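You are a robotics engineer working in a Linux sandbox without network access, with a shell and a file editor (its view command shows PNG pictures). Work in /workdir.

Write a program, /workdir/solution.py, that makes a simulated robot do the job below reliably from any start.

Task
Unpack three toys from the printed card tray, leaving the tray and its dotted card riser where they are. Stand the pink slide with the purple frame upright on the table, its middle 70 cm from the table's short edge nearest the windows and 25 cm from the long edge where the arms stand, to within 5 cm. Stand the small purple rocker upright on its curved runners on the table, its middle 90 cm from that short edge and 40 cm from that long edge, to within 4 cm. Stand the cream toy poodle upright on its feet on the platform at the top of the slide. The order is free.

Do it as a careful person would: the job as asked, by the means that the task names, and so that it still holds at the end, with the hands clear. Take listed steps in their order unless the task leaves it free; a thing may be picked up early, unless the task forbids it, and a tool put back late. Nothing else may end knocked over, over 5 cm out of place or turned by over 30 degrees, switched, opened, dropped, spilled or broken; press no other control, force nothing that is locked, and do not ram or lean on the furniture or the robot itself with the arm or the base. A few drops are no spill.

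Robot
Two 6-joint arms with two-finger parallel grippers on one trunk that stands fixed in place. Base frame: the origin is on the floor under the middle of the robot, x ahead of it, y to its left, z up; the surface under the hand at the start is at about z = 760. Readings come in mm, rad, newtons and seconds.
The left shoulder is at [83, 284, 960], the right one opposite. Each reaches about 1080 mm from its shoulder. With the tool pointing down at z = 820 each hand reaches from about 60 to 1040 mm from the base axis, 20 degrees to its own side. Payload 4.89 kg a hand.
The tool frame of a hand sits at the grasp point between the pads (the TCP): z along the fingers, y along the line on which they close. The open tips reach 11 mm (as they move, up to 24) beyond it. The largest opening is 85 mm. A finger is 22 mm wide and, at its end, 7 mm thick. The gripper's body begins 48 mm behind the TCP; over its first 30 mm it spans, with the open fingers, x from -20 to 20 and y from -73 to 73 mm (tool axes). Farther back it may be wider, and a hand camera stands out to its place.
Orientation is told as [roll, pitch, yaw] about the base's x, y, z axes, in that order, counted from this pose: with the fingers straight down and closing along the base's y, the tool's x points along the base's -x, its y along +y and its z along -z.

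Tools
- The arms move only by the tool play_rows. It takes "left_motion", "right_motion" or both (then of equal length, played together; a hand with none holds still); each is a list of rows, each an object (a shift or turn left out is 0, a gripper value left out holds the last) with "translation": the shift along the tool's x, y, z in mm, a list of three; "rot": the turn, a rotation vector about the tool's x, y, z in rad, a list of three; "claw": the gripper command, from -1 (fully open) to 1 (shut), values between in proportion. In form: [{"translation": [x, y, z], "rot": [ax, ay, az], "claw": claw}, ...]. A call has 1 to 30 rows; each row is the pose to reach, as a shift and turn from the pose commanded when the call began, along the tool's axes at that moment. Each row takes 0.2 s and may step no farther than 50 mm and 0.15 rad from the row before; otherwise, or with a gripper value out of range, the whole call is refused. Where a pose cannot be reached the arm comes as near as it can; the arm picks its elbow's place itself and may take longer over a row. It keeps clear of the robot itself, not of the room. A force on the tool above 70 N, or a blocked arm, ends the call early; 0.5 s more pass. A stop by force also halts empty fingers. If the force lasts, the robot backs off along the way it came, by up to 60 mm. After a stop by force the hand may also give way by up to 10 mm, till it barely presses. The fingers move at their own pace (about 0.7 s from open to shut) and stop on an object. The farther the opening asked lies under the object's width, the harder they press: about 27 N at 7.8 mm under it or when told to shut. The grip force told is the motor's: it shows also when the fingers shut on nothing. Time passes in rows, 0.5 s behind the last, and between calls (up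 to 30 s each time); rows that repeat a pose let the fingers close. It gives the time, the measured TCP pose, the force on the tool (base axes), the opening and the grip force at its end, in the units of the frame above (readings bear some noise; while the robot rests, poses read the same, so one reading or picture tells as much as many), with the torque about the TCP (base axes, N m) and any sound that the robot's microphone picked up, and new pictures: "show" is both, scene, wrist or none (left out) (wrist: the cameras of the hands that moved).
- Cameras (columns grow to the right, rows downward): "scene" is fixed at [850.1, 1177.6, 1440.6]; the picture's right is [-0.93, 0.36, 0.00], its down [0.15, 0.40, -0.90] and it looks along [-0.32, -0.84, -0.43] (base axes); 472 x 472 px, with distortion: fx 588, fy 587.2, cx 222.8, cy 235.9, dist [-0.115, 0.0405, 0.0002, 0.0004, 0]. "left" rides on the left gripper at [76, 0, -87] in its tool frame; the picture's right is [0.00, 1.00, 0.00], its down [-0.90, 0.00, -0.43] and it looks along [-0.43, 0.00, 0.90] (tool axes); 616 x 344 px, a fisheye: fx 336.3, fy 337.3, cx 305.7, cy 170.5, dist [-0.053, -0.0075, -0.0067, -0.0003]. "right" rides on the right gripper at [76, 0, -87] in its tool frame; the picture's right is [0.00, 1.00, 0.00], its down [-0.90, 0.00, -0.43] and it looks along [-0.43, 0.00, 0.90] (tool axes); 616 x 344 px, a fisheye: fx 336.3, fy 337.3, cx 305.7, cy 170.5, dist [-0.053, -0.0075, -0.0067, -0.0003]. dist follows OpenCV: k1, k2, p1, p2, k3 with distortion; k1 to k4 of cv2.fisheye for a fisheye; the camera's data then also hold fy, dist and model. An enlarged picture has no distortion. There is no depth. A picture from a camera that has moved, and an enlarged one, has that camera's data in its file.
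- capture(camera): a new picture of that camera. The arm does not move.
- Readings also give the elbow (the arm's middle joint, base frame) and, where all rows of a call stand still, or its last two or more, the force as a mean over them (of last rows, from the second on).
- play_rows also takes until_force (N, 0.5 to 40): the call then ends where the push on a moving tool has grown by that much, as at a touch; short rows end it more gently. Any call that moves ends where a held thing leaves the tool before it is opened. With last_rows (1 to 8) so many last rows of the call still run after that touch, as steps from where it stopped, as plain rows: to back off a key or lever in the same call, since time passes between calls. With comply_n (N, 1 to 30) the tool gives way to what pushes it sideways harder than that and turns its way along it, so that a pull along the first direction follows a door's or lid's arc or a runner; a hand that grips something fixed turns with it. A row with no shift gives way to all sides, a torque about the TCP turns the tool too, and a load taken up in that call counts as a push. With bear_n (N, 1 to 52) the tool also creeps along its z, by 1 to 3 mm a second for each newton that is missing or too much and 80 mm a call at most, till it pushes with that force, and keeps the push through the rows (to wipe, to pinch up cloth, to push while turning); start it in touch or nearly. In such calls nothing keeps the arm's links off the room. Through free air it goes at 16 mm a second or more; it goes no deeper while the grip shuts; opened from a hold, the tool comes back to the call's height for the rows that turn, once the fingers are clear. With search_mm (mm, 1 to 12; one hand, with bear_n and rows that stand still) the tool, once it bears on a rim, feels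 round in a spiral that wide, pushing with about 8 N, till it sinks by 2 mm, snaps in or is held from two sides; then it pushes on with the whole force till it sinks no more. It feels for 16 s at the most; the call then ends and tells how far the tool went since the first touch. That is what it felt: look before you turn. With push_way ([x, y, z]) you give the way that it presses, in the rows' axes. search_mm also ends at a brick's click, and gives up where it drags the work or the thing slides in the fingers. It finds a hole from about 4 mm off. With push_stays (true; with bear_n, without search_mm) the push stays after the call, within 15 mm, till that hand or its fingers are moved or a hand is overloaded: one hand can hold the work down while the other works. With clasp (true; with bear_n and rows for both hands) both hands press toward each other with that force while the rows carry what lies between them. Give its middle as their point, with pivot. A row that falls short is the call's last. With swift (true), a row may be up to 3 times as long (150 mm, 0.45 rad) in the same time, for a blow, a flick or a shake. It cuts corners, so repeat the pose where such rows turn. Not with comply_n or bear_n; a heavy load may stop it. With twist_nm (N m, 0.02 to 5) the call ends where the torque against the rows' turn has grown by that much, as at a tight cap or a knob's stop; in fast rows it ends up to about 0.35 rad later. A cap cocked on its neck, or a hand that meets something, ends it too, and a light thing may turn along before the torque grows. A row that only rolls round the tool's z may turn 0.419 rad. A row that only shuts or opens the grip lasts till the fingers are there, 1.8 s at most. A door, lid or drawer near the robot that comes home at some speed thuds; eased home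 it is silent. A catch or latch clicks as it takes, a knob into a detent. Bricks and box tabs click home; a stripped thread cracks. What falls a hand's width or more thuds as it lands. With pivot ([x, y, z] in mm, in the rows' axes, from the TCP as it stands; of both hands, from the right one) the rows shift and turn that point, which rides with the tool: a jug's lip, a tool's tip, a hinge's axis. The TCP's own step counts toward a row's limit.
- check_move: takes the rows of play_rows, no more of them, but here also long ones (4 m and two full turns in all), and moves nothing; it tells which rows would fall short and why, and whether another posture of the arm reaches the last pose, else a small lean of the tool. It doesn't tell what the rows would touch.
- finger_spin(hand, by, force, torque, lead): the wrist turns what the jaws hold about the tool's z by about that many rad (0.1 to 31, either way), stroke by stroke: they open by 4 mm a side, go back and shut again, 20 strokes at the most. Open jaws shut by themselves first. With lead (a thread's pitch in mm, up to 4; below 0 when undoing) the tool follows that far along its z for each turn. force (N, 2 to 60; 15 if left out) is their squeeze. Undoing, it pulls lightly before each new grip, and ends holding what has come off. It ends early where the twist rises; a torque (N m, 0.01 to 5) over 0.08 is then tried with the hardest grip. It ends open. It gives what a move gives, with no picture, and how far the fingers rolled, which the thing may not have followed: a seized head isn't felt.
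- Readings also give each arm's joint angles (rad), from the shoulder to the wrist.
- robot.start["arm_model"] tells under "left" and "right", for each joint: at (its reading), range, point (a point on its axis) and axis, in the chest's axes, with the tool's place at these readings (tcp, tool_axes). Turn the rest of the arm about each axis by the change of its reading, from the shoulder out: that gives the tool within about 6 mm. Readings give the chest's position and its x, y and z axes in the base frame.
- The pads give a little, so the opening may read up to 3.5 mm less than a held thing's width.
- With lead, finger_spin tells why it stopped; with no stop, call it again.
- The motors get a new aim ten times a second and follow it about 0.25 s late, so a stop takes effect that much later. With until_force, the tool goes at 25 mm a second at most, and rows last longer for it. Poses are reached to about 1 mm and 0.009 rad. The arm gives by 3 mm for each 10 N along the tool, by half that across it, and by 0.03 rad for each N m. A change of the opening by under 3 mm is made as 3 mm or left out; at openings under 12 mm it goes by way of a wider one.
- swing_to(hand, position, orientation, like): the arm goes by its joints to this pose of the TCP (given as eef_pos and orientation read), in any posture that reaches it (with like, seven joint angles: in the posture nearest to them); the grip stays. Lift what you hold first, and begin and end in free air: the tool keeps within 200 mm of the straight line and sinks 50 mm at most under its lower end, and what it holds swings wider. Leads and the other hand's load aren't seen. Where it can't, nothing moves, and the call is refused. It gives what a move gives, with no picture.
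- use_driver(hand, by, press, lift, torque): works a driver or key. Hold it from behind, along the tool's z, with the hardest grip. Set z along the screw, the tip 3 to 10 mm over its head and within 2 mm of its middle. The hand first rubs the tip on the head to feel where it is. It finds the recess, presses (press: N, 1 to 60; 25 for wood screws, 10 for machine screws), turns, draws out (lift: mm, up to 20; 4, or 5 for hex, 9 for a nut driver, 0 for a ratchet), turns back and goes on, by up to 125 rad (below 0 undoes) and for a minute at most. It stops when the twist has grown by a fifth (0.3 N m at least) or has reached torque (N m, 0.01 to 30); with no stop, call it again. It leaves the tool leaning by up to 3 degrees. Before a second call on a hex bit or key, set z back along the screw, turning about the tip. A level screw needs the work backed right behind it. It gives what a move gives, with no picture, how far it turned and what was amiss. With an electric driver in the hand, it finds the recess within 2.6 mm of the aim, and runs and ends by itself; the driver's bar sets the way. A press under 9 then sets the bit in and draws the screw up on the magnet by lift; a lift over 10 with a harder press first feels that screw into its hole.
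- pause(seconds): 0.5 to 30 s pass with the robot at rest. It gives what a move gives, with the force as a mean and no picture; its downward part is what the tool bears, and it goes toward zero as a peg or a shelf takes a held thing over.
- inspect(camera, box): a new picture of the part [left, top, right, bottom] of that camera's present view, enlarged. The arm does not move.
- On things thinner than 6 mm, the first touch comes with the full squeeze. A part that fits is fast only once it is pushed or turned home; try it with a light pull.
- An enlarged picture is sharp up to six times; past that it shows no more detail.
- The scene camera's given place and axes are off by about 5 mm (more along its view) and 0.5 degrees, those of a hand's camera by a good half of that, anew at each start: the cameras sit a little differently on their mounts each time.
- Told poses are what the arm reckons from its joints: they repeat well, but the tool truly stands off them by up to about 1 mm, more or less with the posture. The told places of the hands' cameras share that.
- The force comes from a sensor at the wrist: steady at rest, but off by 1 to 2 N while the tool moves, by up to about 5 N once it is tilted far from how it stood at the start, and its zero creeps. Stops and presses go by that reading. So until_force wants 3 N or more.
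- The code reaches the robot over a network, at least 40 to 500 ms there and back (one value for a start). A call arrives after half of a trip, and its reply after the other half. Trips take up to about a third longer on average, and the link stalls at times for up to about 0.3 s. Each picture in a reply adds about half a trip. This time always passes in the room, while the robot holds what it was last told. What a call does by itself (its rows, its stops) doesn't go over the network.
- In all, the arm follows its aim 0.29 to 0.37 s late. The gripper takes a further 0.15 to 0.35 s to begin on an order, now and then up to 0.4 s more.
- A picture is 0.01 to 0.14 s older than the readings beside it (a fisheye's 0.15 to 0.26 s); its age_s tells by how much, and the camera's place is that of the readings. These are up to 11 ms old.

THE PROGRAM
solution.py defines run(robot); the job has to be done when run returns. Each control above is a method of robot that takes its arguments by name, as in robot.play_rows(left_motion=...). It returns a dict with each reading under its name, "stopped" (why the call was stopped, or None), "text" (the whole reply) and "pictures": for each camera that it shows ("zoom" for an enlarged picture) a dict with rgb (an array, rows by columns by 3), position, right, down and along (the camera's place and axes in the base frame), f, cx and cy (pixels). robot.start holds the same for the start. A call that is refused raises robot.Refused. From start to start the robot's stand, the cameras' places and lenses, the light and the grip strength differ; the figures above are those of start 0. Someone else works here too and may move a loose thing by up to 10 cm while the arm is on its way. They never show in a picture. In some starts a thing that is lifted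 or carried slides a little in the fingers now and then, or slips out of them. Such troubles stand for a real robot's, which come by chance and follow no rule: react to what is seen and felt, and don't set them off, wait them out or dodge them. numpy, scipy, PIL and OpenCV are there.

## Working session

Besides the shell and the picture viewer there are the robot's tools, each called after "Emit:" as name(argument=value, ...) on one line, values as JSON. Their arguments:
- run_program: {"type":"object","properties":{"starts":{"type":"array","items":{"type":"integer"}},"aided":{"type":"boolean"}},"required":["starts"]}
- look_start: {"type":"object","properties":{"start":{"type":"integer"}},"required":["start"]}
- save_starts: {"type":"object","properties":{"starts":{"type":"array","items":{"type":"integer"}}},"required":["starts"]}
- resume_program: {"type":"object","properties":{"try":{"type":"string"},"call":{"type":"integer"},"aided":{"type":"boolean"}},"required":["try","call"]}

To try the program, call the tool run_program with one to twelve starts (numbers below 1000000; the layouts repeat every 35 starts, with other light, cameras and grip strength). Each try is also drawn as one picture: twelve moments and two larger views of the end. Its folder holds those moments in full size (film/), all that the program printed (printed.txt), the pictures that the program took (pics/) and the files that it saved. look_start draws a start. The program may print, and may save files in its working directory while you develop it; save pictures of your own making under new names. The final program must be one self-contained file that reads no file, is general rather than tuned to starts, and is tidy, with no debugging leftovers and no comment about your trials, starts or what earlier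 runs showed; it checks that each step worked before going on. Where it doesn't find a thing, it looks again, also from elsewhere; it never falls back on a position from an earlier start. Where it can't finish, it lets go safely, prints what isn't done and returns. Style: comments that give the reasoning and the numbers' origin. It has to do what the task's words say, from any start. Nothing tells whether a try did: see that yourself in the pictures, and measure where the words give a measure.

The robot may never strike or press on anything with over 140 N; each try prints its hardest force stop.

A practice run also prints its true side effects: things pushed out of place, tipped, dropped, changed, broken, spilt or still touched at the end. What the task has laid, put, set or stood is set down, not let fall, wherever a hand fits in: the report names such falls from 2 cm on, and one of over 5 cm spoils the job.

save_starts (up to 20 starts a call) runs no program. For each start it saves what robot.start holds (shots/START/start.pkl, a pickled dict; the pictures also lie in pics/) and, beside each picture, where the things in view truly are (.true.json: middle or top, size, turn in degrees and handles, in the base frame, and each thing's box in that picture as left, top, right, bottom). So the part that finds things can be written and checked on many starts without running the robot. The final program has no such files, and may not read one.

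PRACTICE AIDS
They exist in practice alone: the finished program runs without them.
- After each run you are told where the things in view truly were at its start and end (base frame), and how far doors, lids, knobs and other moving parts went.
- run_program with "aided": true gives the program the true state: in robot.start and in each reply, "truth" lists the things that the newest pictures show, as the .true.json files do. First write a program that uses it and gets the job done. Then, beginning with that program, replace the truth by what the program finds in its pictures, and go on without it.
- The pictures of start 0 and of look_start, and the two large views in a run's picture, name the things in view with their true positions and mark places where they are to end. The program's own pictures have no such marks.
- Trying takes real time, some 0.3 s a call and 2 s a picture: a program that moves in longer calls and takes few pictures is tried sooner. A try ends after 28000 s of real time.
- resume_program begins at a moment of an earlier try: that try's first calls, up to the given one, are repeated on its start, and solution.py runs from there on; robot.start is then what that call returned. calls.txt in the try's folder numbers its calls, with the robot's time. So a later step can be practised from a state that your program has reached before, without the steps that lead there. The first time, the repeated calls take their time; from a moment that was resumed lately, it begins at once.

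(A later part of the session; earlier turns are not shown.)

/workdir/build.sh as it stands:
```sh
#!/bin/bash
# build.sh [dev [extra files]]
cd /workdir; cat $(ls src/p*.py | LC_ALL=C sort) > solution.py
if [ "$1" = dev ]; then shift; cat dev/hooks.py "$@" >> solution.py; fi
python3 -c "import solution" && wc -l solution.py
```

```bash
cd /workdir && cat src/p6.py src/p7.py
```

```text
# ---------------------------------------------------------------- what is where

WALLS, TRAY_FLOOR = tray_walls(), slab(220, 137, 2)
SANDCASTLE = slab(22, 18, 6) + [176, -58, 0, 0]                    # printed on the tray, in the poodle's size and colour
GOOD_FIT = 0.48                    # true fits cost 0.05 to 0.4, other things of the same colour over 0.5
# From the task: mm from the short edge and from the long edge, and the tolerance.
GOALS = {SLIDE: (700, 250, 50), ROCKER: (900, 400, 40)}


class Scene:
    """What has been seen: the table's corner, the tray, the riser, the toys and the clutter."""

    def __init__(self):
        self.white, self.corner, self.poses, self.clutter = np.ones(3), None, {}, NO_BALLS

    def on_table(self, from_short_edge, from_long_edge):
        return placed(self.corner, np.array([from_long_edge, from_short_edge, 0]))

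    def goal(self, toy):
        return self.on_table(*GOALS[toy][:2])

    def middle(self, thing):
        return placed(self.poses[thing], thing.middle)

    def find_white(self, views):
        """The cast of light and camera, from what is nearly grey and not clipped in views of the table."""
        rgb = np.vstack([view.picture['rgb'][100:200, 200:420].reshape(-1, 3) for view in views])
        grey = rgb[(rgb.max(axis=1) < 244) & (rgb.min(axis=1) > 0.7 * rgb.max(axis=1))]
        if len(grey) > len(rgb) / 4:
            self.white = np.median(grey, axis=0) / np.median(grey[:, 1])

    def find_corner(self, views):
        """The arms stand at a long edge, with the windows to their right.  The short edge is square
        to the long one, which is seen over a greater length and so gives the direction."""
        long_edge = table_edge(views, np.array([0, -550, TABLE_Z]), X, (100, 500), 400, np.arange(-8, 8.1, 0.5))
        if long_edge is None:
            return False
        point, inward = long_edge
        along = cross(UP, inward)
        short_edge = table_edge(views, point + 130 * inward, along, (-600, -150), 180, [0])
        if short_edge is None:
            return False
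        self.corner = short_edge[0] - 130 * inward, np.stack([inward, along, UP], axis=1)
        return True

    def covers(self, without=None):
        """Balls of all that stands up and may hide something."""
        parts = [toy.at(pose) for toy, pose in self.poses.items() if isinstance(toy, Toy) and toy is not without]
        return np.vstack(parts + [moved(self.poses[TRAY], WALLS) if TRAY in self.poses else NO_BALLS])

    def alike(self, thing):
        """Balls of what else is known to have this thing's colour."""
        if thing is POODLE:
            return moved(self.poses[TRAY], SANDCASTLE)
        return np.vstack([NO_BALLS] + [other.at(pose) for other, pose in self.poses.items()
                                       if other is not thing and other.colour == thing.colour])

    def relief(self, without=None, extra=NO_BALLS):
        parts = [self.covers(without), self.clutter, extra]
        if TRAY in self.poses:
            parts.append(moved(self.poses[TRAY], TRAY_FLOOR))
        if RISER in self.poses:
            parts.append(RISER.at(self.poses[RISER]) - [0, 0, 4, 0])
        return Relief(np.vstack(parts))

    def in_tray(self, points, margin=0):
        local = placed(inverse(self.poses[TRAY]), points)
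        return np.all(np.abs(local[..., :2] - [25, 0]) < np.array([255, 145]) + margin, axis=-1)

    def support(self, point):
        """The height of the flat thing under a point."""
        tops = [TABLE_Z]
        for thing, middle, half in ((TRAY, (10, 0, 2), (220, 137)), (RISER, (0, 0, 32), (67, 42)),
                                    (SLIDE, PLATFORM, (26, 25))):
            if thing in self.poses and self.poses[thing][1][2, 2] > 0.98:
                local = placed(inverse(self.poses[thing]), point) - middle
                if np.all(np.abs(local[:2]) < half) and local[2] > 0:
                    tops.append(point[2] - local[2])
        return max(tops)

    def silhouettes(self, thing, views, pose, slack=12):
        """What the views tell of a thing that is expected in a pose."""
        middle, others = placed(pose, thing.middle), self.covers(thing) if isinstance(thing, Toy) else NO_BALLS
        return [Silhouette(Patch(view, middle, 1.1 * thing.radius + slack, self.white), thing,
                           others, self.alike(thing), thing.at(pose)) for view in views]

    def plan_view(self, view, height, cell=3):
        """A view redrawn on a level plane: the plane's points, their colours, and which it shows."""
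        x, y = np.meshgrid(np.arange(100, 1050, cell), np.arange(-1000, 700, cell), indexing='ij')
        points = np.dstack([x, y, np.full(x.shape, height)])
        rgb, inside = view.colours(points)
        return points, cv2.GaussianBlur(rgb, (0, 0), 0.6), inside

    def blobs(self, thing, views, near):
        """Places with about as much of a thing's colour as it shows, the likeliest first."""
        colour, area = {SLIDE: ('purple', 8000), ROCKER: ('purple', 1400), POODLE: ('cream', 600),
                        TRAY: ('green', 60000), RISER: ('red', 7000)}[thing]                   # mm^2
        height, found = TABLE_Z + 30, []
        for view in views:
            points, rgb, inside = self.plan_view(view, height)
            masks = colour_masks(rgb, self.white)
            mask = masks[colour] & inside
            if thing is POODLE:
                # In the blue wall's shade, or burnt out, it is only pale: a small spot brighter than its ground.
                pale = masks['pale'] & inside & (self.in_tray(points) | (rgb.min(axis=2) > 235))
                spots = cv2.morphologyEx(np.log(rgb.sum(axis=2) + 30), cv2.MORPH_TOPHAT, disc(7)) > 0.25
                mask = morph(morph(mask, cv2.MORPH_CLOSE, 1) | pale & spots, cv2.MORPH_OPEN, 1)
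            mask = mask.astype(np.uint8)
            rays = self.alike(thing)[:, :3] - view.eye
            for x, y, _ in (view.eye + rays * (height - view.eye[2]) / rays[:, 2:] - points[0, 0]) / 3:
                cv2.circle(mask, (int(y), int(x)), 3, 0, -1)
            count, labels = cv2.connectedComponents(morph(mask, cv2.MORPH_DILATE, thing.parted / 6).astype(np.uint8))
            for k in np.flatnonzero(np.bincount(labels[mask > 0], minlength=count) * 9 > area / 6):
                blob = points[(labels == k) & (mask > 0)]
                middle = blob.mean(axis=0)
                other_thing = np.any(np.linalg.norm(self.clutter[:, :2] - middle[:2], axis=1) < 20)
                too_long = max(np.linalg.norm(blob - middle, axis=1).max() / thing.spread - 1, 0)     # like a cut edge
                found.append((abs(np.log(len(blob) * 9 / area)) + np.linalg.norm(middle[:2] - near[:2]) / 150
                              + 1.5 * other_thing + too_long, middle))
        places = []
        for _, middle in sorted(found, key=lambda f: f[0]):
            if all(np.linalg.norm(middle - other) > thing.radius for other in places):
                places.append(middle)
        return places

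    def find_flat(self, thing, views, near):
        """Find the tray or the riser, which can only slide and turn, and once found not by much."""
        turns = ([yawed(a) @ self.poses[thing][1] for a in (-30, 0, 30)] if thing in self.poses
                 else [yawed(a) for a in range(0, 360, 30)])
        for place in self.blobs(thing, views, near)[:2]:
            place = np.r_[place[:2], TABLE_Z + thing.blob[2]]
            seen = [Silhouette(Patch(view, place, 1.1 * thing.spread + 20, self.white), thing) for view in views]
            fits = [refine(seen, (place - R @ thing.blob, R), np.geomspace(thing.radius / 4, 5, 16), LEVEL, every=3)
                    for R in turns]
            pose = min(fits, key=lambda f: f[1])[0]
            seen = self.silhouettes(thing, views, pose)
            pose, cost = refine(seen, pose, [6] * 4 + [4] * 6, LEVEL)
            if cost < 0.5 and max(s.share_seen(pose) for s in seen) > 0.4:
                return pose
        return None

    def find_tray(self, views, near):
        tray = self.find_flat(TRAY, views, near)
        if tray is None:
            return False
        seat = placed(tray, RISER_SEAT)
        self.poses[TRAY], riser = tray, self.find_flat(RISER, views, seat)
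        if riser is not None:
            if riser[1][:, 0] @ tray[1][:, 0] < 0:                 # it looks the same from both ends
                riser = riser[0], yawed(180) @ riser[1]
            self.poses[RISER] = riser
            # The riser's outline is the sharper one; while it sits in its corner it places the walls.
            if np.linalg.norm(riser[0] - seat) < 11 and angle(riser[1][:, 0], tray[1][:, 0]) < 2:
                self.poses[TRAY] = shifted(riser, -riser[1] @ RISER_SEAT)
        return RISER in self.poses

    def map_clutter(self, views):
        """Columns over whatever else has a colour in every view, as high as all views allow."""
        known, standing, columns = self.relief().height, None, []
        for level in range(5, 260, 20):
            shown = bare = 0
            for view in views:
                points, rgb, inside = self.plan_view(view, TABLE_Z + level, 8)
                u, v = chroma(rgb, self.white)
                inside &= rgb.max(axis=2) > 0.4 * np.median(rgb[inside])       # the black fingers hide
                plain = ~morph(np.hypot(u, v) > 0.16, cv2.MORPH_DILATE, 1 if level > 5 else 0)
                shown, bare = shown + inside, bare | (inside & plain)
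            if standing is None:
                on_table = np.all(placed(inverse(self.corner), points)[..., :2] > 10, axis=2)
                open_table = (known(points.reshape(-1, 3), 14) == TABLE_Z).reshape(shown.shape)
                standing = (morph((shown > 0) & (bare == 0), cv2.MORPH_OPEN, 1)
                            & on_table & open_table & ~self.in_tray(points, 45))
            standing = standing & (bare == 0)
            columns.append(np.c_[points[standing] + 10 * UP, np.full(standing.sum(), 8)])
        self.clutter = np.vstack(columns)

    def identify(self, toy, views, place):
        """The toy's pose from views of a place, or None if what is there is not this toy."""
        others, alike = self.covers(toy), self.alike(toy)
        for _ in range(2):
            seen = [Silhouette(Patch(view, place, 1.1 * toy.spread + 15, self.white), toy, others, alike)
                    for view in views]
            seen = [s for s in seen if s.ray is not None]
            if len(seen) < 2:
                return None
            place = crossing(np.array([s.patch.eye for s in seen]), np.array([s.ray for s in seen]))
            if not -25 < place[2] - TABLE_Z < 170:
                return None
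        poses = search(seen, place)
        seen = self.silhouettes(toy, views, poses[0])
        fits = [self.settled(toy, seen, pose) for pose in poses]
        # Small toys look much alike from both ends; prefer the pose last known where it fits as well.
        if toy in self.poses:
            pose, cost = self.settled(toy, seen, self.poses[toy])
            fits.append((pose, cost - 0.03))
        pose, cost = min(fits, key=lambda f: f[1])
        # What is mostly hidden fits anything; but sheen bleaches up to half of the slide.
        shown = np.mean([s.share_seen(pose) for s in seen])
        return pose if cost < GOOD_FIT and shown > (0.35 if toy is SLIDE else 0.5) else None

    def settled(self, toy, seen, pose):
        """A toy close to one of its rests on a flat thing is in that rest: put it there exactly.
        Any other pose needs something to lean on, so it has to fit clearly better.  Close is within
        21 degrees: its shadow can tilt the poodle's fit by 15, and it leans on a plate at about 30."""
        pose, cost = refine(seen, pose, FINE)
        middle, fits = placed(pose, toy.middle), [(pose, cost + 0.08)]
        if middle[2] < TABLE_Z + 6.5:                              # only a flat picture
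            return pose, np.inf
        down = pose[1] @ max(toy.rests, key=lambda d: -pose[1][2] @ d)
        R = align(down, -UP) @ pose[1]
        level = middle - R @ toy.middle, R
        balls = toy.at(level)
        gap = (balls[:, 2] - balls[:, 3]).min() - self.support(middle)
        if angle(down, -UP) < 21 and abs(gap) < 10:
            fits.append(refine(seen, shifted(level, -gap * UP), FINE, LEVEL))
        return min(fits, key=lambda f: f[1])

    def confirm(self, toy, view):
        """The toy's pose from one close view, if it is still about where it was; else None."""
        seen = self.silhouettes(toy, [view], self.poses[toy], 20)
        pose, cost = refine(seen, self.poses[toy], [8, 8, 6, 6] + FINE, LEVEL)
        return pose if cost < GOOD_FIT + 0.08 and seen[0].share_seen(pose) > 0.2 else None

    def in_hand(self, toy, view, held, site):
        """The toy's pose in the tool's frame; held itself unless it has plainly shifted.  Between
        two pads it can only slide along them and swing about the line on which they close."""
        pose, (x, axis, z) = compose(view.tool, held), view.tool[1].T
        pivot = placed(pose, site.point)
        patch = Patch(view, placed(pose, toy.middle), 1.4 * toy.radius + 12, self.white)
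        behind = self.alike(toy) + [0, 0, 0, 6]                    # with its blur and its glow
        seen = [Silhouette(patch, toy, NO_BALLS, behind, toy.at(pose))]
        freedom = np.array([[*x, 0, 0, 0], [*z, 0, 0, 0], [0, 0, 0, *axis]]).T

        def change(fit):
            return placed(fit, site.point) - pivot, np.linalg.norm(rotvec(pose[1].T @ fit[1]))

        def judged(fit):
            """One view leaves the distance vague, so a change must earn itself, and so must hiding;
            and nothing slides up into the hand."""
            slid, swung = change(fit)
            return (refine(seen, fit, [])[1] + 0.3 * (1 - seen[0].share_seen(fit))
                    + np.linalg.norm(slid) / toy.radius / 6 + max(-slid @ z - 2, 0) / 30 + swung / 12)

        fits = [pose]
        for degrees, out in itertools.product((0, -25, 25, -50, 50, -80, 80), (0, toy.radius / 4)):
            R = turn(axis * np.radians(degrees))
            start = pivot + out * z + R @ (pose[0] - pivot), R @ pose[1]
            fits.append(refine(seen, start, [toy.radius / 12] * 6 + FINE, freedom, pivot, len(toy.balls) // 400 + 1)[0])
        best = min(fits, key=judged)
        slid, swung = change(best)
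        # The touch at the set-down takes up smaller shifts, and all three toys right themselves from 12 degrees.
        matters = np.linalg.norm(slid) > 8 or swung > 0.21
        if matters and judged(best) < judged(pose) - 0.06 and seen[0].share_seen(best) > 0.4:
            return compose(inverse(view.tool), best)
        return held


# ---------------------------------------------------------------- planning a move

HEADROOM = 15                      # under a carried toy: room for it to slide by a third of a pad's length


def backed(tool, by=50):
    """The pose from which the fingers come in straight, and to which they draw back."""
    return shifted(tool, -by * tool[1][:, 2])


class Planner:
    """How to take one toy and where to set it down, in the scene as it stands.  Costs are on the
    scale of the grasps': 1 is as bad as the fingers pointing 40 degrees off their best way."""

    def __init__(self, scene, toy, goals):
        self.scene, self.toy, self.goals, self.relief = scene, toy, goals, scene.relief(without=toy)

    def tightness(self, pose, grasp):
        """The cost of how little room the hand has round the toy in this pose; inf for none."""
        tool, site = compose(pose, grasp.tool), grasp.site
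        if min(self.relief.room_for_wrist(backed(tool, by)) for by in (0, 50)) < 1:
            return np.inf
        way_out = (0, site.width), (0, site.opening), (25, site.opening), (50, site.opening)
        points = np.vstack([placed(backed(tool, by), gripper_points(round(width))) for by, width in way_out])
        cost = np.inf
        for margin, price in ((2, 1), (4, 0.5), (8, 0)):
            room = self.relief.room(points, margin)
            if room < 1:
                break
            cost = min(cost, price + max(1 - room / 8, 0))
        return cost

    def suits(self, grasp, pose):
        """A quick test: whether the hand's body and the fingertips stay above what the toy lies on."""
        up, balls, width = pose[1][2], self.toy.balls, grasp.site.width
        tips = placed(grasp.tool, CORNERS[1::2] * [11, width / 2 + 7, fingertip(width)])
        return grasp.tool[1][:, 2] @ up < -0.4 and (tips @ up).min() > (balls[:, :3] @ up - balls[:, 3]).min() + 1

    def in_sight(self, pose, grasp, mount):
        """Whether the camera can see the toy before the fingers come in."""
        eye = compose(backed(compose(pose, grasp.tool)), mount)[0]
        return self.relief.room(np.linspace(eye, placed(pose, self.toy.middle), 80)[:-6]) > 0

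    def crowding(self, place):
        """The cost of how near other things stand to the toy in this place."""
        rooms = [self.relief.room_for_balls(self.toy.at(place), margin) for margin in (8, 30, 60)]
        return np.inf if rooms[0] < -3 else 0.3 * sum(room < -3 for room in rooms)

    def free_spots(self):
        """The three nearest spots of bare table that are well inside it, in easy reach of the arm,
        and on no goal that is still to be filled."""
        scene, here, reach = self.scene, self.scene.middle(self.toy), self.toy.radius + 60
        around = np.array([yawed(a) @ X * r for a in range(0, 360, 8) for r in np.linspace(0, reach, 10)])
        kept_free = [other for other in GOALS if other is not self.toy and not
                     (other in scene.poses and np.linalg.norm((scene.middle(other) - scene.goal(other))[:2]) < 50)]
        spots = [scene.on_table(a, b) for a in range(350, 1300, 40) for b in range(160, 481, 40)]
        spots = [spot for spot in spots if np.linalg.norm((spot - FOOT)[:2]) < 780
                 and self.relief.height(spot + around, 14).max() == TABLE_Z
                 and all(np.linalg.norm(spot - scene.goal(other)) > other.radius + reach for other in kept_free)]
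        goal, found = scene.goal(self.toy if self.toy in GOALS else SLIDE), []
        for spot in sorted(spots, key=lambda spot: 1.5 * np.linalg.norm(spot - here) + np.linalg.norm(spot - goal)):
            if all(np.linalg.norm(spot - other) > 70 for other in found):
                found.append(spot)
        return found[:3]

    def stages(self, pose):
        """First the goal, then rests on the open table from which a new grip leads on, and last what
        only helps: a lean, or the open table for a toy that is hemmed in.  Each stage has a list of
        places for each of its ways to lie."""
        toy, spots = self.toy, self.free_spots()
        as_it_lies = [-pose[1][2]] if self.crowding(pose) > 0 else []
        stages = [[self.goals]] + [[[toy.resting(down, yaw, spot) for spot in spots for yaw in range(0, 360, 20)]
                                    for down in downs] for downs in (*toy.stages, toy.leans + as_it_lies)]
        return [list(filter(None, stage)) for stage in stages]

    def placings(self, tool, grasp, stage):
        """(cost, place) for the places in which a toy so held can be set down, best first."""
        found, q = [], joints_for(tool)
        for place in itertools.chain(*(places for places in stage if self.suits(grasp, places[0]))):
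            cost = self.tightness(place, grasp)
            if cost < np.inf:
                travel = 0 if q is None else np.abs(joints_for(compose(place, grasp.tool)) - q).max()
                found.append((cost + self.crowding(place) + 0.4 * travel, place))
        return sorted((f for f in found if f[0] < np.inf), key=lambda f: f[0])

    def options(self, pose, stage, price, mount, enough=6):
        """(cost, grasp, place) for the ways from a pose to a stage with the better grasps, best first."""
        found, least, grasps = [], np.inf, 0
        for grasp in sorted(self.toy.grasps(pose), key=price):
            if grasps == enough or price(grasp) >= least:
                break
            if not (any(self.suits(grasp, places[0]) for places in stage) and self.suits(grasp, pose)):
                continue
            cost = price(grasp) + self.tightness(pose, grasp)
            if cost < np.inf and self.in_sight(pose, grasp, mount):
                placings = self.placings(compose(pose, grasp.tool), grasp, stage)
                found += [(cost + more, grasp, place) for more, place in placings]
                if placings:
                    least, grasps = min(least, cost + placings[0][0]), grasps + 1
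        return sorted(found, key=lambda f: f[0])

    def moves(self, mount, misses):
        """(grasp, place) in the order in which they are to be tried.  A stage short of the goal
        also costs what the move on from it will.  misses: how often each kind of hold has failed; one
        that has failed four times is given up, lest the tries push things out of place."""
        pose = self.scene.poses[self.toy]
        stages, waiting = self.stages(pose), []

        def price(grasp):
            failures = misses[self.toy, kind(grasp.site)]
            return grasp.cost + 0.7 * failures if failures < 4 else np.inf

        for k, stage in enumerate(stages):
            onward, found = {}, []
            for cost, grasp, place in self.options(pose, stage, price, mount):
                if 0 < k < len(stages) - 1 and stages[k - 1]:
                    if id(place) not in onward:
                        nearer = [places[::2] for places in stages[k - 1]]
                        onward[id(place)] = self.options(place, nearer, price, mount, 2)
                    if not onward[id(place)]:
                        continue
                    cost += onward[id(place)][0][0]
                found.append((cost + k ** 2, grasp, place))
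                if len(found) == 12:
                    break
            waiting = sorted(waiting + found, key=lambda f: f[0])
            while waiting and (waiting[0][0] < 2.5 * (k + 1) or k == len(stages) - 1):
                yield waiting.pop(0)[1:]

    def way(self, tool, grasp, place):
        """The way with the toy in hand, to hover over the place.  It stays low, and it leaves the
        tray over the low front flap, so that a toy that slips falls little and stays on the table."""
        toy, scene, held, via = self.toy, self.scene, inverse(grasp.tool), []
        middle = placed(compose(tool, held), toy.middle)
        if scene.in_tray(middle, toy.radius):
            a, b, _ = placed(inverse(scene.poses[TRAY]), middle)
            if b > -145 - toy.radius and abs(a) < 215:
                via = [tool[0] + scene.poses[TRAY][1] @ [np.clip(a, -100, 100) - a, out - b, 0]
                       for out in (0, -160 - toy.radius) if out < b - 30]
        hover = shifted(compose(place, grasp.tool), HEADROOM * UP)
        return route(self.relief, tool, hover, grasp.site.width, HEADROOM, toy.swept(grasp), via)[:-1]
```

```bash
cd /workdir && sed -i "s|# printed on the tray, in the poodle's size and colour|# a print on the tray in the poodle's size and colour|; s|# true fits cost 0.05 to 0.4, other things of the same colour over 0.5|# blur and sheen cost the right thing up to 0.4; another of its colour is over 0.5|" src/p6.py && ./build.sh && awk 'length>120' solution.py | wc -l; grep -n "GOOD_FIT =\|SANDCASTLE =" solution.py; cp solution.py /tmp/solution_clean_027.py; rm -rf /tmp/src_027; cp -r src /tmp/src_027; md5sum solution.py
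```

```text
1614 solution.py
0
899:SANDCASTLE = slab(22, 18, 6) + [176, -58, 0, 0]                    # a print on the tray in the poodle's size and colour
900:GOOD_FIT = 0.48                    # blur and sheen cost the right thing up to 0.4; another of its colour is over 0.5
bd75c14046f7f2a26c16d804982fd153  solution.py
```

Emit:
run_program(starts=[400,401,402,403,404,405,406,407,408,409,410,411])

```text
start 400: the program ran to its end; ended at 507 s after 294 calls; force stops 0; side effects: none; picture: runs/027_start400/film.png
truly, at the start (base frame, mm): toy rocker middle [260.0, 120.0, 809.0], turned 72.0 degrees; marble table centre top [680.0, 110.0, 760.0], turned 90.0 degrees; toy slide middle [388.0, 148.0, 794.0], turned 72.0 degrees; marble table window end top [600.0, -430.0, 760.0], turned 90.0 degrees; toy poodle middle [278.0, 186.0, 811.0], turned -80.0 degrees; slide platform top [390.0, 211.0, 794.0], turned 72.0 degrees; tray front tab middle [573.0, 452.0, 774.0], turned to 38.0 degrees (shut 0.0, open 85.0); tray side flap middle [450.0, 500.0, 792.0], turned to 41.0 degrees (shut 0.0, open 85.0); cut plastic tie middle [443.0, 440.0, 765.0], turned 90.0 degrees; big doll head middle [746.0, 372.0, 775.0], turned to -0.0 degrees (shut 0.0, open 50.0); cut plastic tie middle [423.0, 409.0, 765.0], turned 90.0 degrees; cut plastic tie middle [429.0, 374.0, 765.0], turned 90.0 degrees; cut plastic tie middle [418.0, 347.0, 765.0], turned 90.0 degrees; tray front flap middle [513.0, 219.0, 771.0], turned to 14.0 degrees (shut 0.0, open 85.0); big doll left arm middle [814.0, 420.0, 773.0], turned to -2.0 degrees (shut 0.0, open 170.0); tray corner tab middle [314.0, 524.0, 817.0], turned to 30.0 degrees (shut 0.0, open 85.0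)
truly, at the end (base frame, mm): toy rocker middle [655.0, -3.0, 783.0], turned 30.0 degrees; marble table centre top [680.0, 110.0, 760.0], turned 90.0 degrees; toy slide middle [499.0, -200.0, 829.0], turned 45.0 degrees; marble table window end top [600.0, -430.0, 760.0], turned 90.0 degrees; toy poodle middle [542.0, -159.0, 865.0], turned -136.0 degrees; slide platform top [542.0, -157.0, 847.0], turned 45.0 degrees; blue dress doll head middle [623.0, -400.0, 774.0], turned to 0.9 degrees (shut 0.0, open 50.0); blue dress doll left arm middle [659.0, -384.0, 769.0], turned to -18.9 degrees (shut 0.0, open 170.0); blue dress doll left hair lock middle [643.0, -386.0, 762.0], turned to 0.0 degrees (shut 0.0, open 80.0); blue dress doll left hair lock end middle [663.0, -380.0, 763.0], turned to -0.0 degrees (shut 0.0, open 130.0); blue dress doll left leg middle [697.0, -392.0, 784.0], turned to 37.0 degrees (shut 0.0, open 90.0); blue dress doll middle [660.0, -400.0, 773.0], turned 90.0 degrees; blue dress doll right leg middle [696.0, -408.0, 785.0], turned to 39.0 degrees (shut 0.0, open 90.0); blue dress doll right arm middle [659.0, -416.0, 769.0], turned to -18.7 degrees (shut 0.0, open 170.0); blue dress doll right hair lock middle [643.0, -420.0, 762.0], turned to -0.0 degrees (shut 0.0, open 80.0); blue dress doll right hair lock end middle [665.0, -434.0, 763.0], turned to 0.0 degrees (shut 0.0, open 130.0)
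truly, parts that move: tray front tab turns from 0 (shut) to 85 (open) degrees: 38 at the start, 38 to 38 on the way, 38 at the end; tray side flap turns from 0 (shut) to 85 (open) degrees: 41 at the start, 41 to 41.1 on the way, 41.1 at the end; big doll head turns from 0 (shut) to 50 (open) degrees: -0 at the start, -0 to -0 on the way, -0 at the end; tray front flap turns from 0 (shut) to 85 (open) degrees: 14 at the start, 14 to 14 on the way, 14 at the end; big doll left arm turns from 0 (shut) to 170 (open) degrees: -2 at the start, -2 to -2 on the way, -2 at the end; tray corner tab turns from 0 (shut) to 85 (open) degrees: 30 at the start, 30 to 30 on the way, 30 at the end; blue dress doll left arm turns from 0 (shut) to 170 (open) degrees: -18.9 at the start, -18.9 to -18.9 on the way, -18.9 at the end; blue dress doll head turns from 0 (shut) to 50 (open) degrees: 0.9 at the start, 0.9 to 0.9 on the way, 0.9 at the end
All three toys stand where they should.

start 401: the program ran to its end; ended at 533 s after 257 calls; force stops 0; side effects: none; picture: runs/027_start401/film.png
truly, at the start (base frame, mm): toy rocker middle [260.0, 70.0, 809.0], turned 72.0 degrees; marble table centre top [680.0, 60.0, 760.0], turned 90.0 degrees; toy slide middle [388.0, 98.0, 794.0], turned 72.0 degrees; marble table window end top [600.0, -480.0, 760.0], turned 90.0 degrees; toy poodle middle [278.0, 136.0, 811.0], turned -80.0 degrees; slide platform top [390.0, 161.0, 794.0], turned 72.0 degrees; tray front tab middle [573.0, 402.0, 774.0], turned to 38.0 degrees (shut 0.0, open 85.0); cut plastic tie middle [511.0, 321.0, 765.0], turned 90.0 degrees; tray side flap middle [450.0, 450.0, 792.0], turned to 41.0 degrees (shut 0.0, open 85.0);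 big doll head middle [746.0, 322.0, 775.0], turned to -0.0 degrees (shut 0.0, open 50.0); cut plastic tie middle [443.0, 390.0, 765.0], turned 90.0 degrees; cut plastic tie middle [429.0, 324.0, 765.0], turned 90.0 degrees; cut plastic tie middle [423.0, 359.0, 765.0], turned 90.0 degrees; tray front flap middle [513.0, 169.0, 771.0], turned to 14.0 degrees (shut 0.0, open 85.0); cut plastic tie middle [418.0, 297.0, 765.0], turned 90.0 degrees; red dress doll head middle [873.0, 220.0, 870.0], turned to 0.3 degrees (shut 0.0, open 50.0)
truly, at the end (base frame, mm): toy rocker middle [650.0, -52.0, 783.0], turned 60.0 degrees; marble table centre top [680.0, 60.0, 760.0], turned 90.0 degrees; toy slide middle [497.0, -254.0, 829.0], turned 45.0 degrees; marble table window end top [600.0, -480.0, 760.0], turned 90.0 degrees; toy poodle middle [540.0, -210.0, 865.0], turned -136.0 degrees; slide platform top [540.0, -211.0, 847.0], turned 45.0 degrees; blue dress doll head middle [623.0, -450.0, 774.0], turned to 0.9 degrees (shut 0.0, open 50.0); blue dress doll left arm middle [659.0, -434.0, 769.0], turned to -18.9 degrees (shut 0.0, open 170.0); blue dress doll left hair lock middle [643.0, -436.0, 762.0], turned to 0.0 degrees (shut 0.0, open 80.0); blue dress doll left hair lock end middle [663.0, -430.0, 763.0], turned to -0.0 degrees (shut 0.0, open 130.0); blue dress doll left leg middle [697.0, -442.0, 784.0], turned to 37.0 degrees (shut 0.0, open 90.0); blue dress doll middle [660.0, -450.0, 773.0], turned 90.0 degrees; blue dress doll right leg middle [696.0, -458.0, 785.0], turned to 39.0 degrees (shut 0.0, open 90.0); blue dress doll right arm middle [659.0, -466.0, 769.0], turned to -18.7 degrees (shut 0.0, open 170.0); blue dress doll right hair lock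 middle [643.0, -470.0, 762.0], turned to -0.0 degrees (shut 0.0, open 80.0); blue dress doll right hair lock end middle [665.0, -484.0, 763.0], turned to 0.0 degrees (shut 0.0, open 130.0)
truly, parts that move: tray front tab turns from 0 (shut) to 85 (open) degrees: 38 at the start, 38 to 38 on the way, 38 at the end; tray side flap turns from 0 (shut) to 85 (open) degrees: 41 at the start, 41 to 41 on the way, 41 at the end; big doll head turns from 0 (shut) to 50 (open) degrees: -0 at the start, -0 to -0 on the way, -0 at the end; tray front flap turns from 0 (shut) to 85 (open) degrees: 14 at the start, 14 to 14 on the way, 14 at the end; red dress doll head turns from 0 (shut) to 50 (open) degrees: 0.3 at the start, 0.3 to 0.3 on the way, 0.3 at the end; blue dress doll left arm turns from 0 (shut) to 170 (open) degrees: -18.9 at the start, -18.9 to -18.9 on the way, -18.9 at the end; blue dress doll left leg turns from 0 (shut) to 90 (open) degrees: 37 at the start, 37 to 37 on the way, 37 at the end; blue dress doll head turns from 0 (shut) to 50 (open) degrees: 0.9 at the start, 0.9 to 0.9 on the way, 0.9 at the end
All three toys stand where they should.

start 402: the program ran to its end; ended at 707 s after 381 calls; force stops 0; side effects: none; picture: runs/027_start402/film.png
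truly, at the start (base frame, mm): toy rocker middle [310.0, 70.0, 809.0], turned 72.0 degrees; marble table centre top [730.0, 60.0, 760.0], turned 90.0 degrees; toy slide middle [438.0, 98.0, 794.0], turned 72.0 degrees; marble table window end top [650.0, -480.0, 760.0], turned 90.0 degrees; toy poodle middle [328.0, 136.0, 811.0], turned -80.0 degrees; slide platform top [440.0, 161.0, 794.0], turned 72.0 degrees; cut plastic tie middle [468.0, 297.0, 765.0], turned 90.0 degrees; cut plastic tie middle [479.0, 324.0, 765.0], turned 90.0 degrees; printed card tray middle [427.0, 203.0, 808.0], turned 72.0 degrees; cut plastic tie middle [561.0, 321.0, 765.0], turned 90.0 degrees; tray front flap middle [563.0, 169.0, 771.0], turned to 14.0 degrees (shut 0.0, open 85.0); cut plastic tie middle [473.0, 359.0, 765.0], turned 90.0 degrees; cut plastic tie middle [493.0, 390.0, 765.0], turned 90.0 degrees; blue dress doll left leg middle [747.0, -442.0, 784.0], turned to 37.0 degrees (shut 0.0, open 90.0); tray side flap middle [500.0, 450.0, 792.0], turned to 41.0 degrees (shut 0.0, open 85.0); blue dress doll left arm middle [709.0, -434.0, 769.0], turned to -18.9 degrees (shut 0.0, open 170.0)
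truly, at the end (base frame, mm): toy rocker middle [696.0, -47.0, 783.0], turned 60.0 degrees; marble table centre top [730.0, 60.0, 760.0], turned 90.0 degrees; toy slide middle [547.0, -251.0, 829.0], turned 42.0 degrees; marble table window end top [650.0, -480.0, 760.0], turned 90.0 degrees; toy poodle middle [591.0, -210.0, 865.0], turned 43.0 degrees; slide platform top [592.0, -211.0, 847.0], turned 42.0 degrees; blue dress doll head middle [673.0, -450.0, 774.0], turned to 0.9 degrees (shut 0.0, open 50.0); blue dress doll left arm middle [709.0, -434.0, 769.0], turned to -18.9 degrees (shut 0.0, open 170.0); blue dress doll left hair lock middle [693.0, -436.0, 762.0], turned to 0.0 degrees (shut 0.0, open 80.0); blue dress doll left hair lock end middle [713.0, -430.0, 763.0], turned to -0.0 degrees (shut 0.0, open 130.0); blue dress doll left leg middle [747.0, -442.0, 784.0], turned to 37.0 degrees (shut 0.0, open 90.0); blue dress doll middle [710.0, -450.0, 773.0], turned 90.0 degrees; blue dress doll right leg middle [746.0, -458.0, 785.0], turned to 39.0 degrees (shut 0.0, open 90.0); blue dress doll right arm middle [709.0, -466.0, 769.0], turned to -18.7 degrees (shut 0.0, open 170.0); blue dress doll right hair lock middle [693.0, -470.0, 762.0], turned to -0.0 degrees (shut 0.0, open 80.0); blue dress doll right hair lock end middle [715.0, -484.0, 763.0], turned to 0.0 degrees (shut 0.0, open 130.0)
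truly, parts that move: tray front flap turns from 0 (shut) to 85 (open) degrees: 14 at the start, 14 to 14 on the way, 14 at the end; blue dress doll left leg turns from 0 (shut) to 90 (open) degrees: 37 at the start, 37 to 37 on the way, 37 at the end; tray side flap turns from 0 (shut) to 85 (open) degrees: 41 at the start, 41 to 41.1 on the way, 41.1 at the end; blue dress doll left arm turns from 0 (shut) to 170 (open) degrees: -18.9 at the start, -18.9 to -18.9 on the way, -18.9 at the end; blue dress doll head turns from 0 (shut) to 50 (open) degrees: 0.9 at the start, 0.9 to 0.9 on the way, 0.9 at the end; blue dress doll left hair lock end turns from 0 (shut) to 130 (open) degrees: -0 at the start, -0 to -0 on the way, -0 at the end; blue dress doll right leg turns from 0 (shut) to 90 (open) degrees: 39 at the start, 39 to 39 on the way, 39 at the end; blue dress doll left hair lock turns from 0 (shut) to 80 (open) degrees: 0 at the start, 0 to 0 on the way, 0 at the end
All three toys stand where they should.

start 403: the program ran to its end; ended at 483 s after 259 calls; force stops 0; side effects: none; picture: runs/027_start403/film.png
truly, at the start (base frame, mm): toy rocker middle [360.0, 120.0, 809.0], turned 72.0 degrees; marble table centre top [780.0, 110.0, 760.0], turned 90.0 degrees; toy slide middle [488.0, 148.0, 794.0], turned 72.0 degrees; marble table window end top [700.0, -430.0, 760.0], turned 90.0 degrees; toy poodle middle [378.0, 186.0, 811.0], turned -80.0 degrees; slide platform top [490.0, 211.0, 794.0], turned 72.0 degrees; cut plastic tie middle [611.0, 371.0, 765.0], turned 90.0 degrees; tray front flap middle [613.0, 219.0, 771.0], turned to 14.0 degrees (shut 0.0, open 85.0); cut plastic tie middle [529.0, 374.0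, 765.0], turned 90.0 degrees; cut plastic tie middle [518.0, 347.0, 765.0], turned 90.0 degrees; tray front tab middle [673.0, 452.0, 774.0], turned to 38.0 degrees (shut 0.0, open 85.0); cut plastic tie middle [523.0, 409.0, 765.0], turned 90.0 degrees; cut plastic tie middle [543.0, 440.0, 765.0], turned 90.0 degrees; tray side flap middle [550.0, 500.0, 792.0], turned to 41.0 degrees (shut 0.0, open 85.0); printed card tray middle [477.0, 253.0, 808.0], turned 72.0 degrees; cut plastic tie middle [449.0, 420.0, 765.0], turned 90.0 degrees
truly, at the end (base frame, mm): toy rocker middle [746.0, 1.0, 783.0], turned 31.0 degrees; marble table centre top [780.0, 110.0, 760.0], turned 90.0 degrees; toy slide middle [595.0, -201.0, 829.0], turned 45.0 degrees; marble table window end top [700.0, -430.0, 760.0], turned 90.0 degrees; toy poodle middle [638.0, -158.0, 865.0], turned -135.0 degrees; slide platform top [638.0, -158.0, 847.0], turned 45.0 degrees; blue dress doll head middle [723.0, -400.0, 774.0], turned to 0.9 degrees (shut 0.0, open 50.0); blue dress doll left arm middle [759.0, -384.0, 769.0], turned to -18.9 degrees (shut 0.0, open 170.0); blue dress doll left hair lock middle [743.0, -386.0, 762.0], turned to 0.0 degrees (shut 0.0, open 80.0); blue dress doll left hair lock end middle [763.0, -380.0, 763.0], turned to -0.0 degrees (shut 0.0, open 130.0); blue dress doll left leg middle [797.0, -392.0, 784.0], turned to 37.0 degrees (shut 0.0, open 90.0); blue dress doll middle [760.0, -400.0, 773.0], turned 90.0 degrees; blue dress doll right leg middle [796.0, -408.0, 785.0], turned to 39.0 degrees (shut 0.0, open 90.0); blue dress doll right arm middle [759.0, -416.0, 769.0], turned to -18.7 degrees (shut 0.0, open 170.0); blue dress doll right hair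 lock middle [743.0, -420.0, 762.0], turned to -0.0 degrees (shut 0.0, open 80.0); blue dress doll right hair lock end middle [765.0, -434.0, 763.0], turned to 0.0 degrees (shut 0.0, open 130.0)
truly, parts that move: tray front flap turns from 0 (shut) to 85 (open) degrees: 14 at the start, 14 to 14 on the way, 14 at the end; tray front tab turns from 0 (shut) to 85 (open) degrees: 38 at the start, 38 to 38 on the way, 38 at the end; tray side flap turns from 0 (shut) to 85 (open) degrees: 41 at the start, 41 to 41.1 on the way, 41.1 at the end; blue dress doll head turns from 0 (shut) to 50 (open) degrees: 0.9 at the start, 0.9 to 0.9 on the way, 0.9 at the end; blue dress doll left arm turns from 0 (shut) to 170 (open) degrees: -18.9 at the start, -18.9 to -18.9 on the way, -18.9 at the end; blue dress doll left hair lock turns from 0 (shut) to 80 (open) degrees: 0 at the start, 0 to 0 on the way, 0 at the end; blue dress doll left hair lock end turns from 0 (shut) to 130 (open) degrees: -0 at the start, -0 to -0 on the way, -0 at the end; blue dress doll left leg turns from 0 (shut) to 90 (open) degrees: 37 at the start, 37 to 37 on the way, 37 at the end
All three toys stand where they should.

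start 404: the program ran to its end; ended at 480 s after 261 calls; force stops 0; side effects: none; picture: runs/027_start404/film.png
truly, at the start (base frame, mm): toy rocker middle [310.0, 120.0, 809.0], turned 72.0 degrees; marble table centre top [730.0, 110.0, 760.0], turned 90.0 degrees; toy slide middle [438.0, 148.0, 794.0], turned 72.0 degrees; marble table window end top [650.0, -430.0, 760.0], turned 90.0 degrees; toy poodle middle [328.0, 186.0, 811.0], turned -80.0 degrees; slide platform top [440.0, 211.0, 794.0], turned 72.0 degrees; cut plastic tie middle [479.0, 374.0, 765.0], turned 90.0 degrees; cut plastic tie middle [468.0, 347.0, 765.0], turned 90.0 degrees; tray side flap middle [500.0, 500.0, 792.0], turned to 41.0 degrees (shut 0.0, open 85.0); cut plastic tie middle [473.0, 409.0, 765.0], turned 90.0 degrees; tray corner tab middle [364.0, 524.0, 817.0], turned to 30.0 degrees (shut 0.0, open 85.0); cut plastic tie middle [493.0, 440.0, 765.0], turned 90.0 degrees; cut plastic tie middle [561.0, 371.0, 765.0], turned 90.0 degrees; cut plastic tie middle [399.0, 420.0, 765.0], turned 90.0 degrees; printed card tray middle [427.0, 253.0, 808.0], turned 72.0 degrees; tray front tab middle [623.0, 452.0, 774.0], turned to 38.0 degrees (shut 0.0, open 85.0)
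truly, at the end (base frame, mm): toy rocker middle [699.0, 5.0, 783.0], turned 15.0 degrees; marble table centre top [730.0, 110.0, 760.0], turned 90.0 degrees; toy slide middle [547.0, -198.0, 829.0], turned 45.0 degrees; marble table window end top [650.0, -430.0, 760.0], turned 90.0 degrees; toy poodle middle [589.0, -155.0, 865.0], turned -135.0 degrees; slide platform top [590.0, -155.0, 847.0], turned 45.0 degrees; blue dress doll head middle [673.0, -400.0, 774.0], turned to 0.9 degrees (shut 0.0, open 50.0); blue dress doll left arm middle [709.0, -384.0, 769.0], turned to -18.9 degrees (shut 0.0, open 170.0); blue dress doll left hair lock middle [693.0, -386.0, 762.0], turned to 0.0 degrees (shut 0.0, open 80.0); blue dress doll left hair lock end middle [713.0, -380.0, 763.0], turned to -0.0 degrees (shut 0.0, open 130.0); blue dress doll left leg middle [747.0, -392.0, 784.0], turned to 37.0 degrees (shut 0.0, open 90.0); blue dress doll middle [710.0, -400.0, 773.0], turned 90.0 degrees; blue dress doll right leg middle [746.0, -408.0, 785.0], turned to 39.0 degrees (shut 0.0, open 90.0); blue dress doll right arm middle [709.0, -416.0, 769.0], turned to -18.7 degrees (shut 0.0, open 170.0); blue dress doll right hair lock middle [693.0, -420.0, 762.0], turned to -0.0 degrees (shut 0.0, open 80.0); blue dress doll right hair lock end middle [715.0, -434.0, 763.0], turned to 0.0 degrees (shut 0.0, open 130.0)
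truly, parts that move: tray side flap turns from 0 (shut) to 85 (open) degrees: 41 at the start, 41 to 41.1 on the way, 41.1 at the end; tray corner tab turns from 0 (shut) to 85 (open) degrees: 30 at the start, 30 to 30 on the way, 30 at the end; tray front tab turns from 0 (shut) to 85 (open) degrees: 38 at the start, 38 to 38 on the way, 38 at the end; tray front flap turns from 0 (shut) to 85 (open) degrees: 14 at the start, 14 to 14 on the way, 14 at the end; blue dress doll head turns from 0 (shut) to 50 (open) degrees: 0.9 at the start, 0.9 to 0.9 on the way, 0.9 at the end; blue dress doll left arm turns from 0 (shut) to 170 (open) degrees: -18.9 at the start, -18.9 to -18.9 on the way, -18.9 at the end; blue dress doll left hair lock turns from 0 (shut) to 80 (open) degrees: 0 at the start, 0 to 0 on the way, 0 at the end; blue dress doll left hair lock end turns from 0 (shut) to 130 (open) degrees: -0 at the start, -0 to -0 on the way, -0 at the end
All three toys stand where they should.

start 405: the program ran to its end; ended at 559 s after 320 calls; force stops 0; side effects: none; picture: runs/027_start405/film.png
truly, at the start (base frame, mm): toy rocker middle [260.0, 70.0, 809.0], turned 72.0 degrees; marble table centre top [680.0, 60.0, 760.0], turned 90.0 degrees; toy slide middle [388.0, 98.0, 794.0], turned 72.0 degrees; marble table window end top [600.0, -480.0, 760.0], turned 90.0 degrees; toy poodle middle [278.0, 136.0, 811.0], turned -80.0 degrees; slide platform top [390.0, 161.0, 794.0], turned 72.0 degrees; tray front flap middle [513.0, 169.0, 771.0], turned to 14.0 degrees (shut 0.0, open 85.0); tray front tab middle [573.0, 402.0, 774.0], turned to 38.0 degrees (shut 0.0, open 85.0); cut plastic tie middle [418.0, 297.0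, 765.0], turned 90.0 degrees; cut plastic tie middle [429.0, 324.0, 765.0], turned 90.0 degrees; cut plastic tie middle [423.0, 359.0, 765.0], turned 90.0 degrees; cut plastic tie middle [443.0, 390.0, 765.0], turned 90.0 degrees; tray side flap middle [450.0, 450.0, 792.0], turned to 41.0 degrees (shut 0.0, open 85.0); printed card tray middle [377.0, 203.0, 808.0], turned 72.0 degrees; big doll head middle [746.0, 322.0, 775.0], turned to -0.0 degrees (shut 0.0, open 50.0); cut plastic tie middle [349.0, 370.0, 765.0], turned 90.0 degrees
truly, at the end (base frame, mm): toy rocker middle [653.0, -47.0, 783.0], turned 59.0 degrees; marble table centre top [680.0, 60.0, 760.0], turned 90.0 degrees; toy slide middle [500.0, -247.0, 829.0], turned -45.0 degrees; marble table window end top [600.0, -480.0, 760.0], turned 90.0 degrees; toy poodle middle [543.0, -288.0, 865.0], turned 152.0 degrees; slide platform top [543.0, -290.0, 847.0], turned -45.0 degrees; blue dress doll head middle [623.0, -450.0, 774.0], turned to 0.9 degrees (shut 0.0, open 50.0); blue dress doll left arm middle [659.0, -434.0, 769.0], turned to -18.9 degrees (shut 0.0, open 170.0); blue dress doll left hair lock middle [643.0, -436.0, 762.0], turned to 0.0 degrees (shut 0.0, open 80.0); blue dress doll middle [660.0, -450.0, 773.0], turned 90.0 degrees; blue dress doll left leg middle [697.0, -442.0, 784.0], turned to 37.0 degrees (shut 0.0, open 90.0); blue dress doll left hair lock end middle [663.0, -430.0, 763.0], turned to -0.0 degrees (shut 0.0, open 130.0); blue dress doll right leg middle [696.0, -458.0, 785.0], turned to 39.0 degrees (shut 0.0, open 90.0); blue dress doll right arm middle [659.0, -466.0, 769.0], turned to -18.7 degrees (shut 0.0, open 170.0); blue dress doll right hair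 lock middle [643.0, -470.0, 762.0], turned to -0.0 degrees (shut 0.0, open 80.0); blue dress doll right hair lock end middle [665.0, -484.0, 763.0], turned to 0.0 degrees (shut 0.0, open 130.0)
truly, parts that move: tray front flap turns from 0 (shut) to 85 (open) degrees: 14 at the start, 14 to 14 on the way, 14 at the end; tray front tab turns from 0 (shut) to 85 (open) degrees: 38 at the start, 38 to 38 on the way, 38 at the end; tray side flap turns from 0 (shut) to 85 (open) degrees: 41 at the start, 41 to 41.1 on the way, 41.1 at the end; big doll head turns from 0 (shut) to 50 (open) degrees: -0 at the start, -0 to -0 on the way, -0 at the end; blue dress doll head turns from 0 (shut) to 50 (open) degrees: 0.9 at the start, 0.9 to 0.9 on the way, 0.9 at the end; blue dress doll right leg turns from 0 (shut) to 90 (open) degrees: 39 at the start, 39 to 39 on the way, 39 at the end; blue dress doll right hair lock end turns from 0 (shut) to 130 (open) degrees: 0 at the start, 0 to 0 on the way, 0 at the end; blue dress doll right arm turns from 0 (shut) to 170 (open) degrees: -18.7 at the start, -18.7 to -18.7 on the way, -18.7 at the end
All three toys stand where they should.

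start 406: the program ran to its end; ended at 655 s after 360 calls; force stops 0; side effects: none; picture: runs/027_start406/film.png
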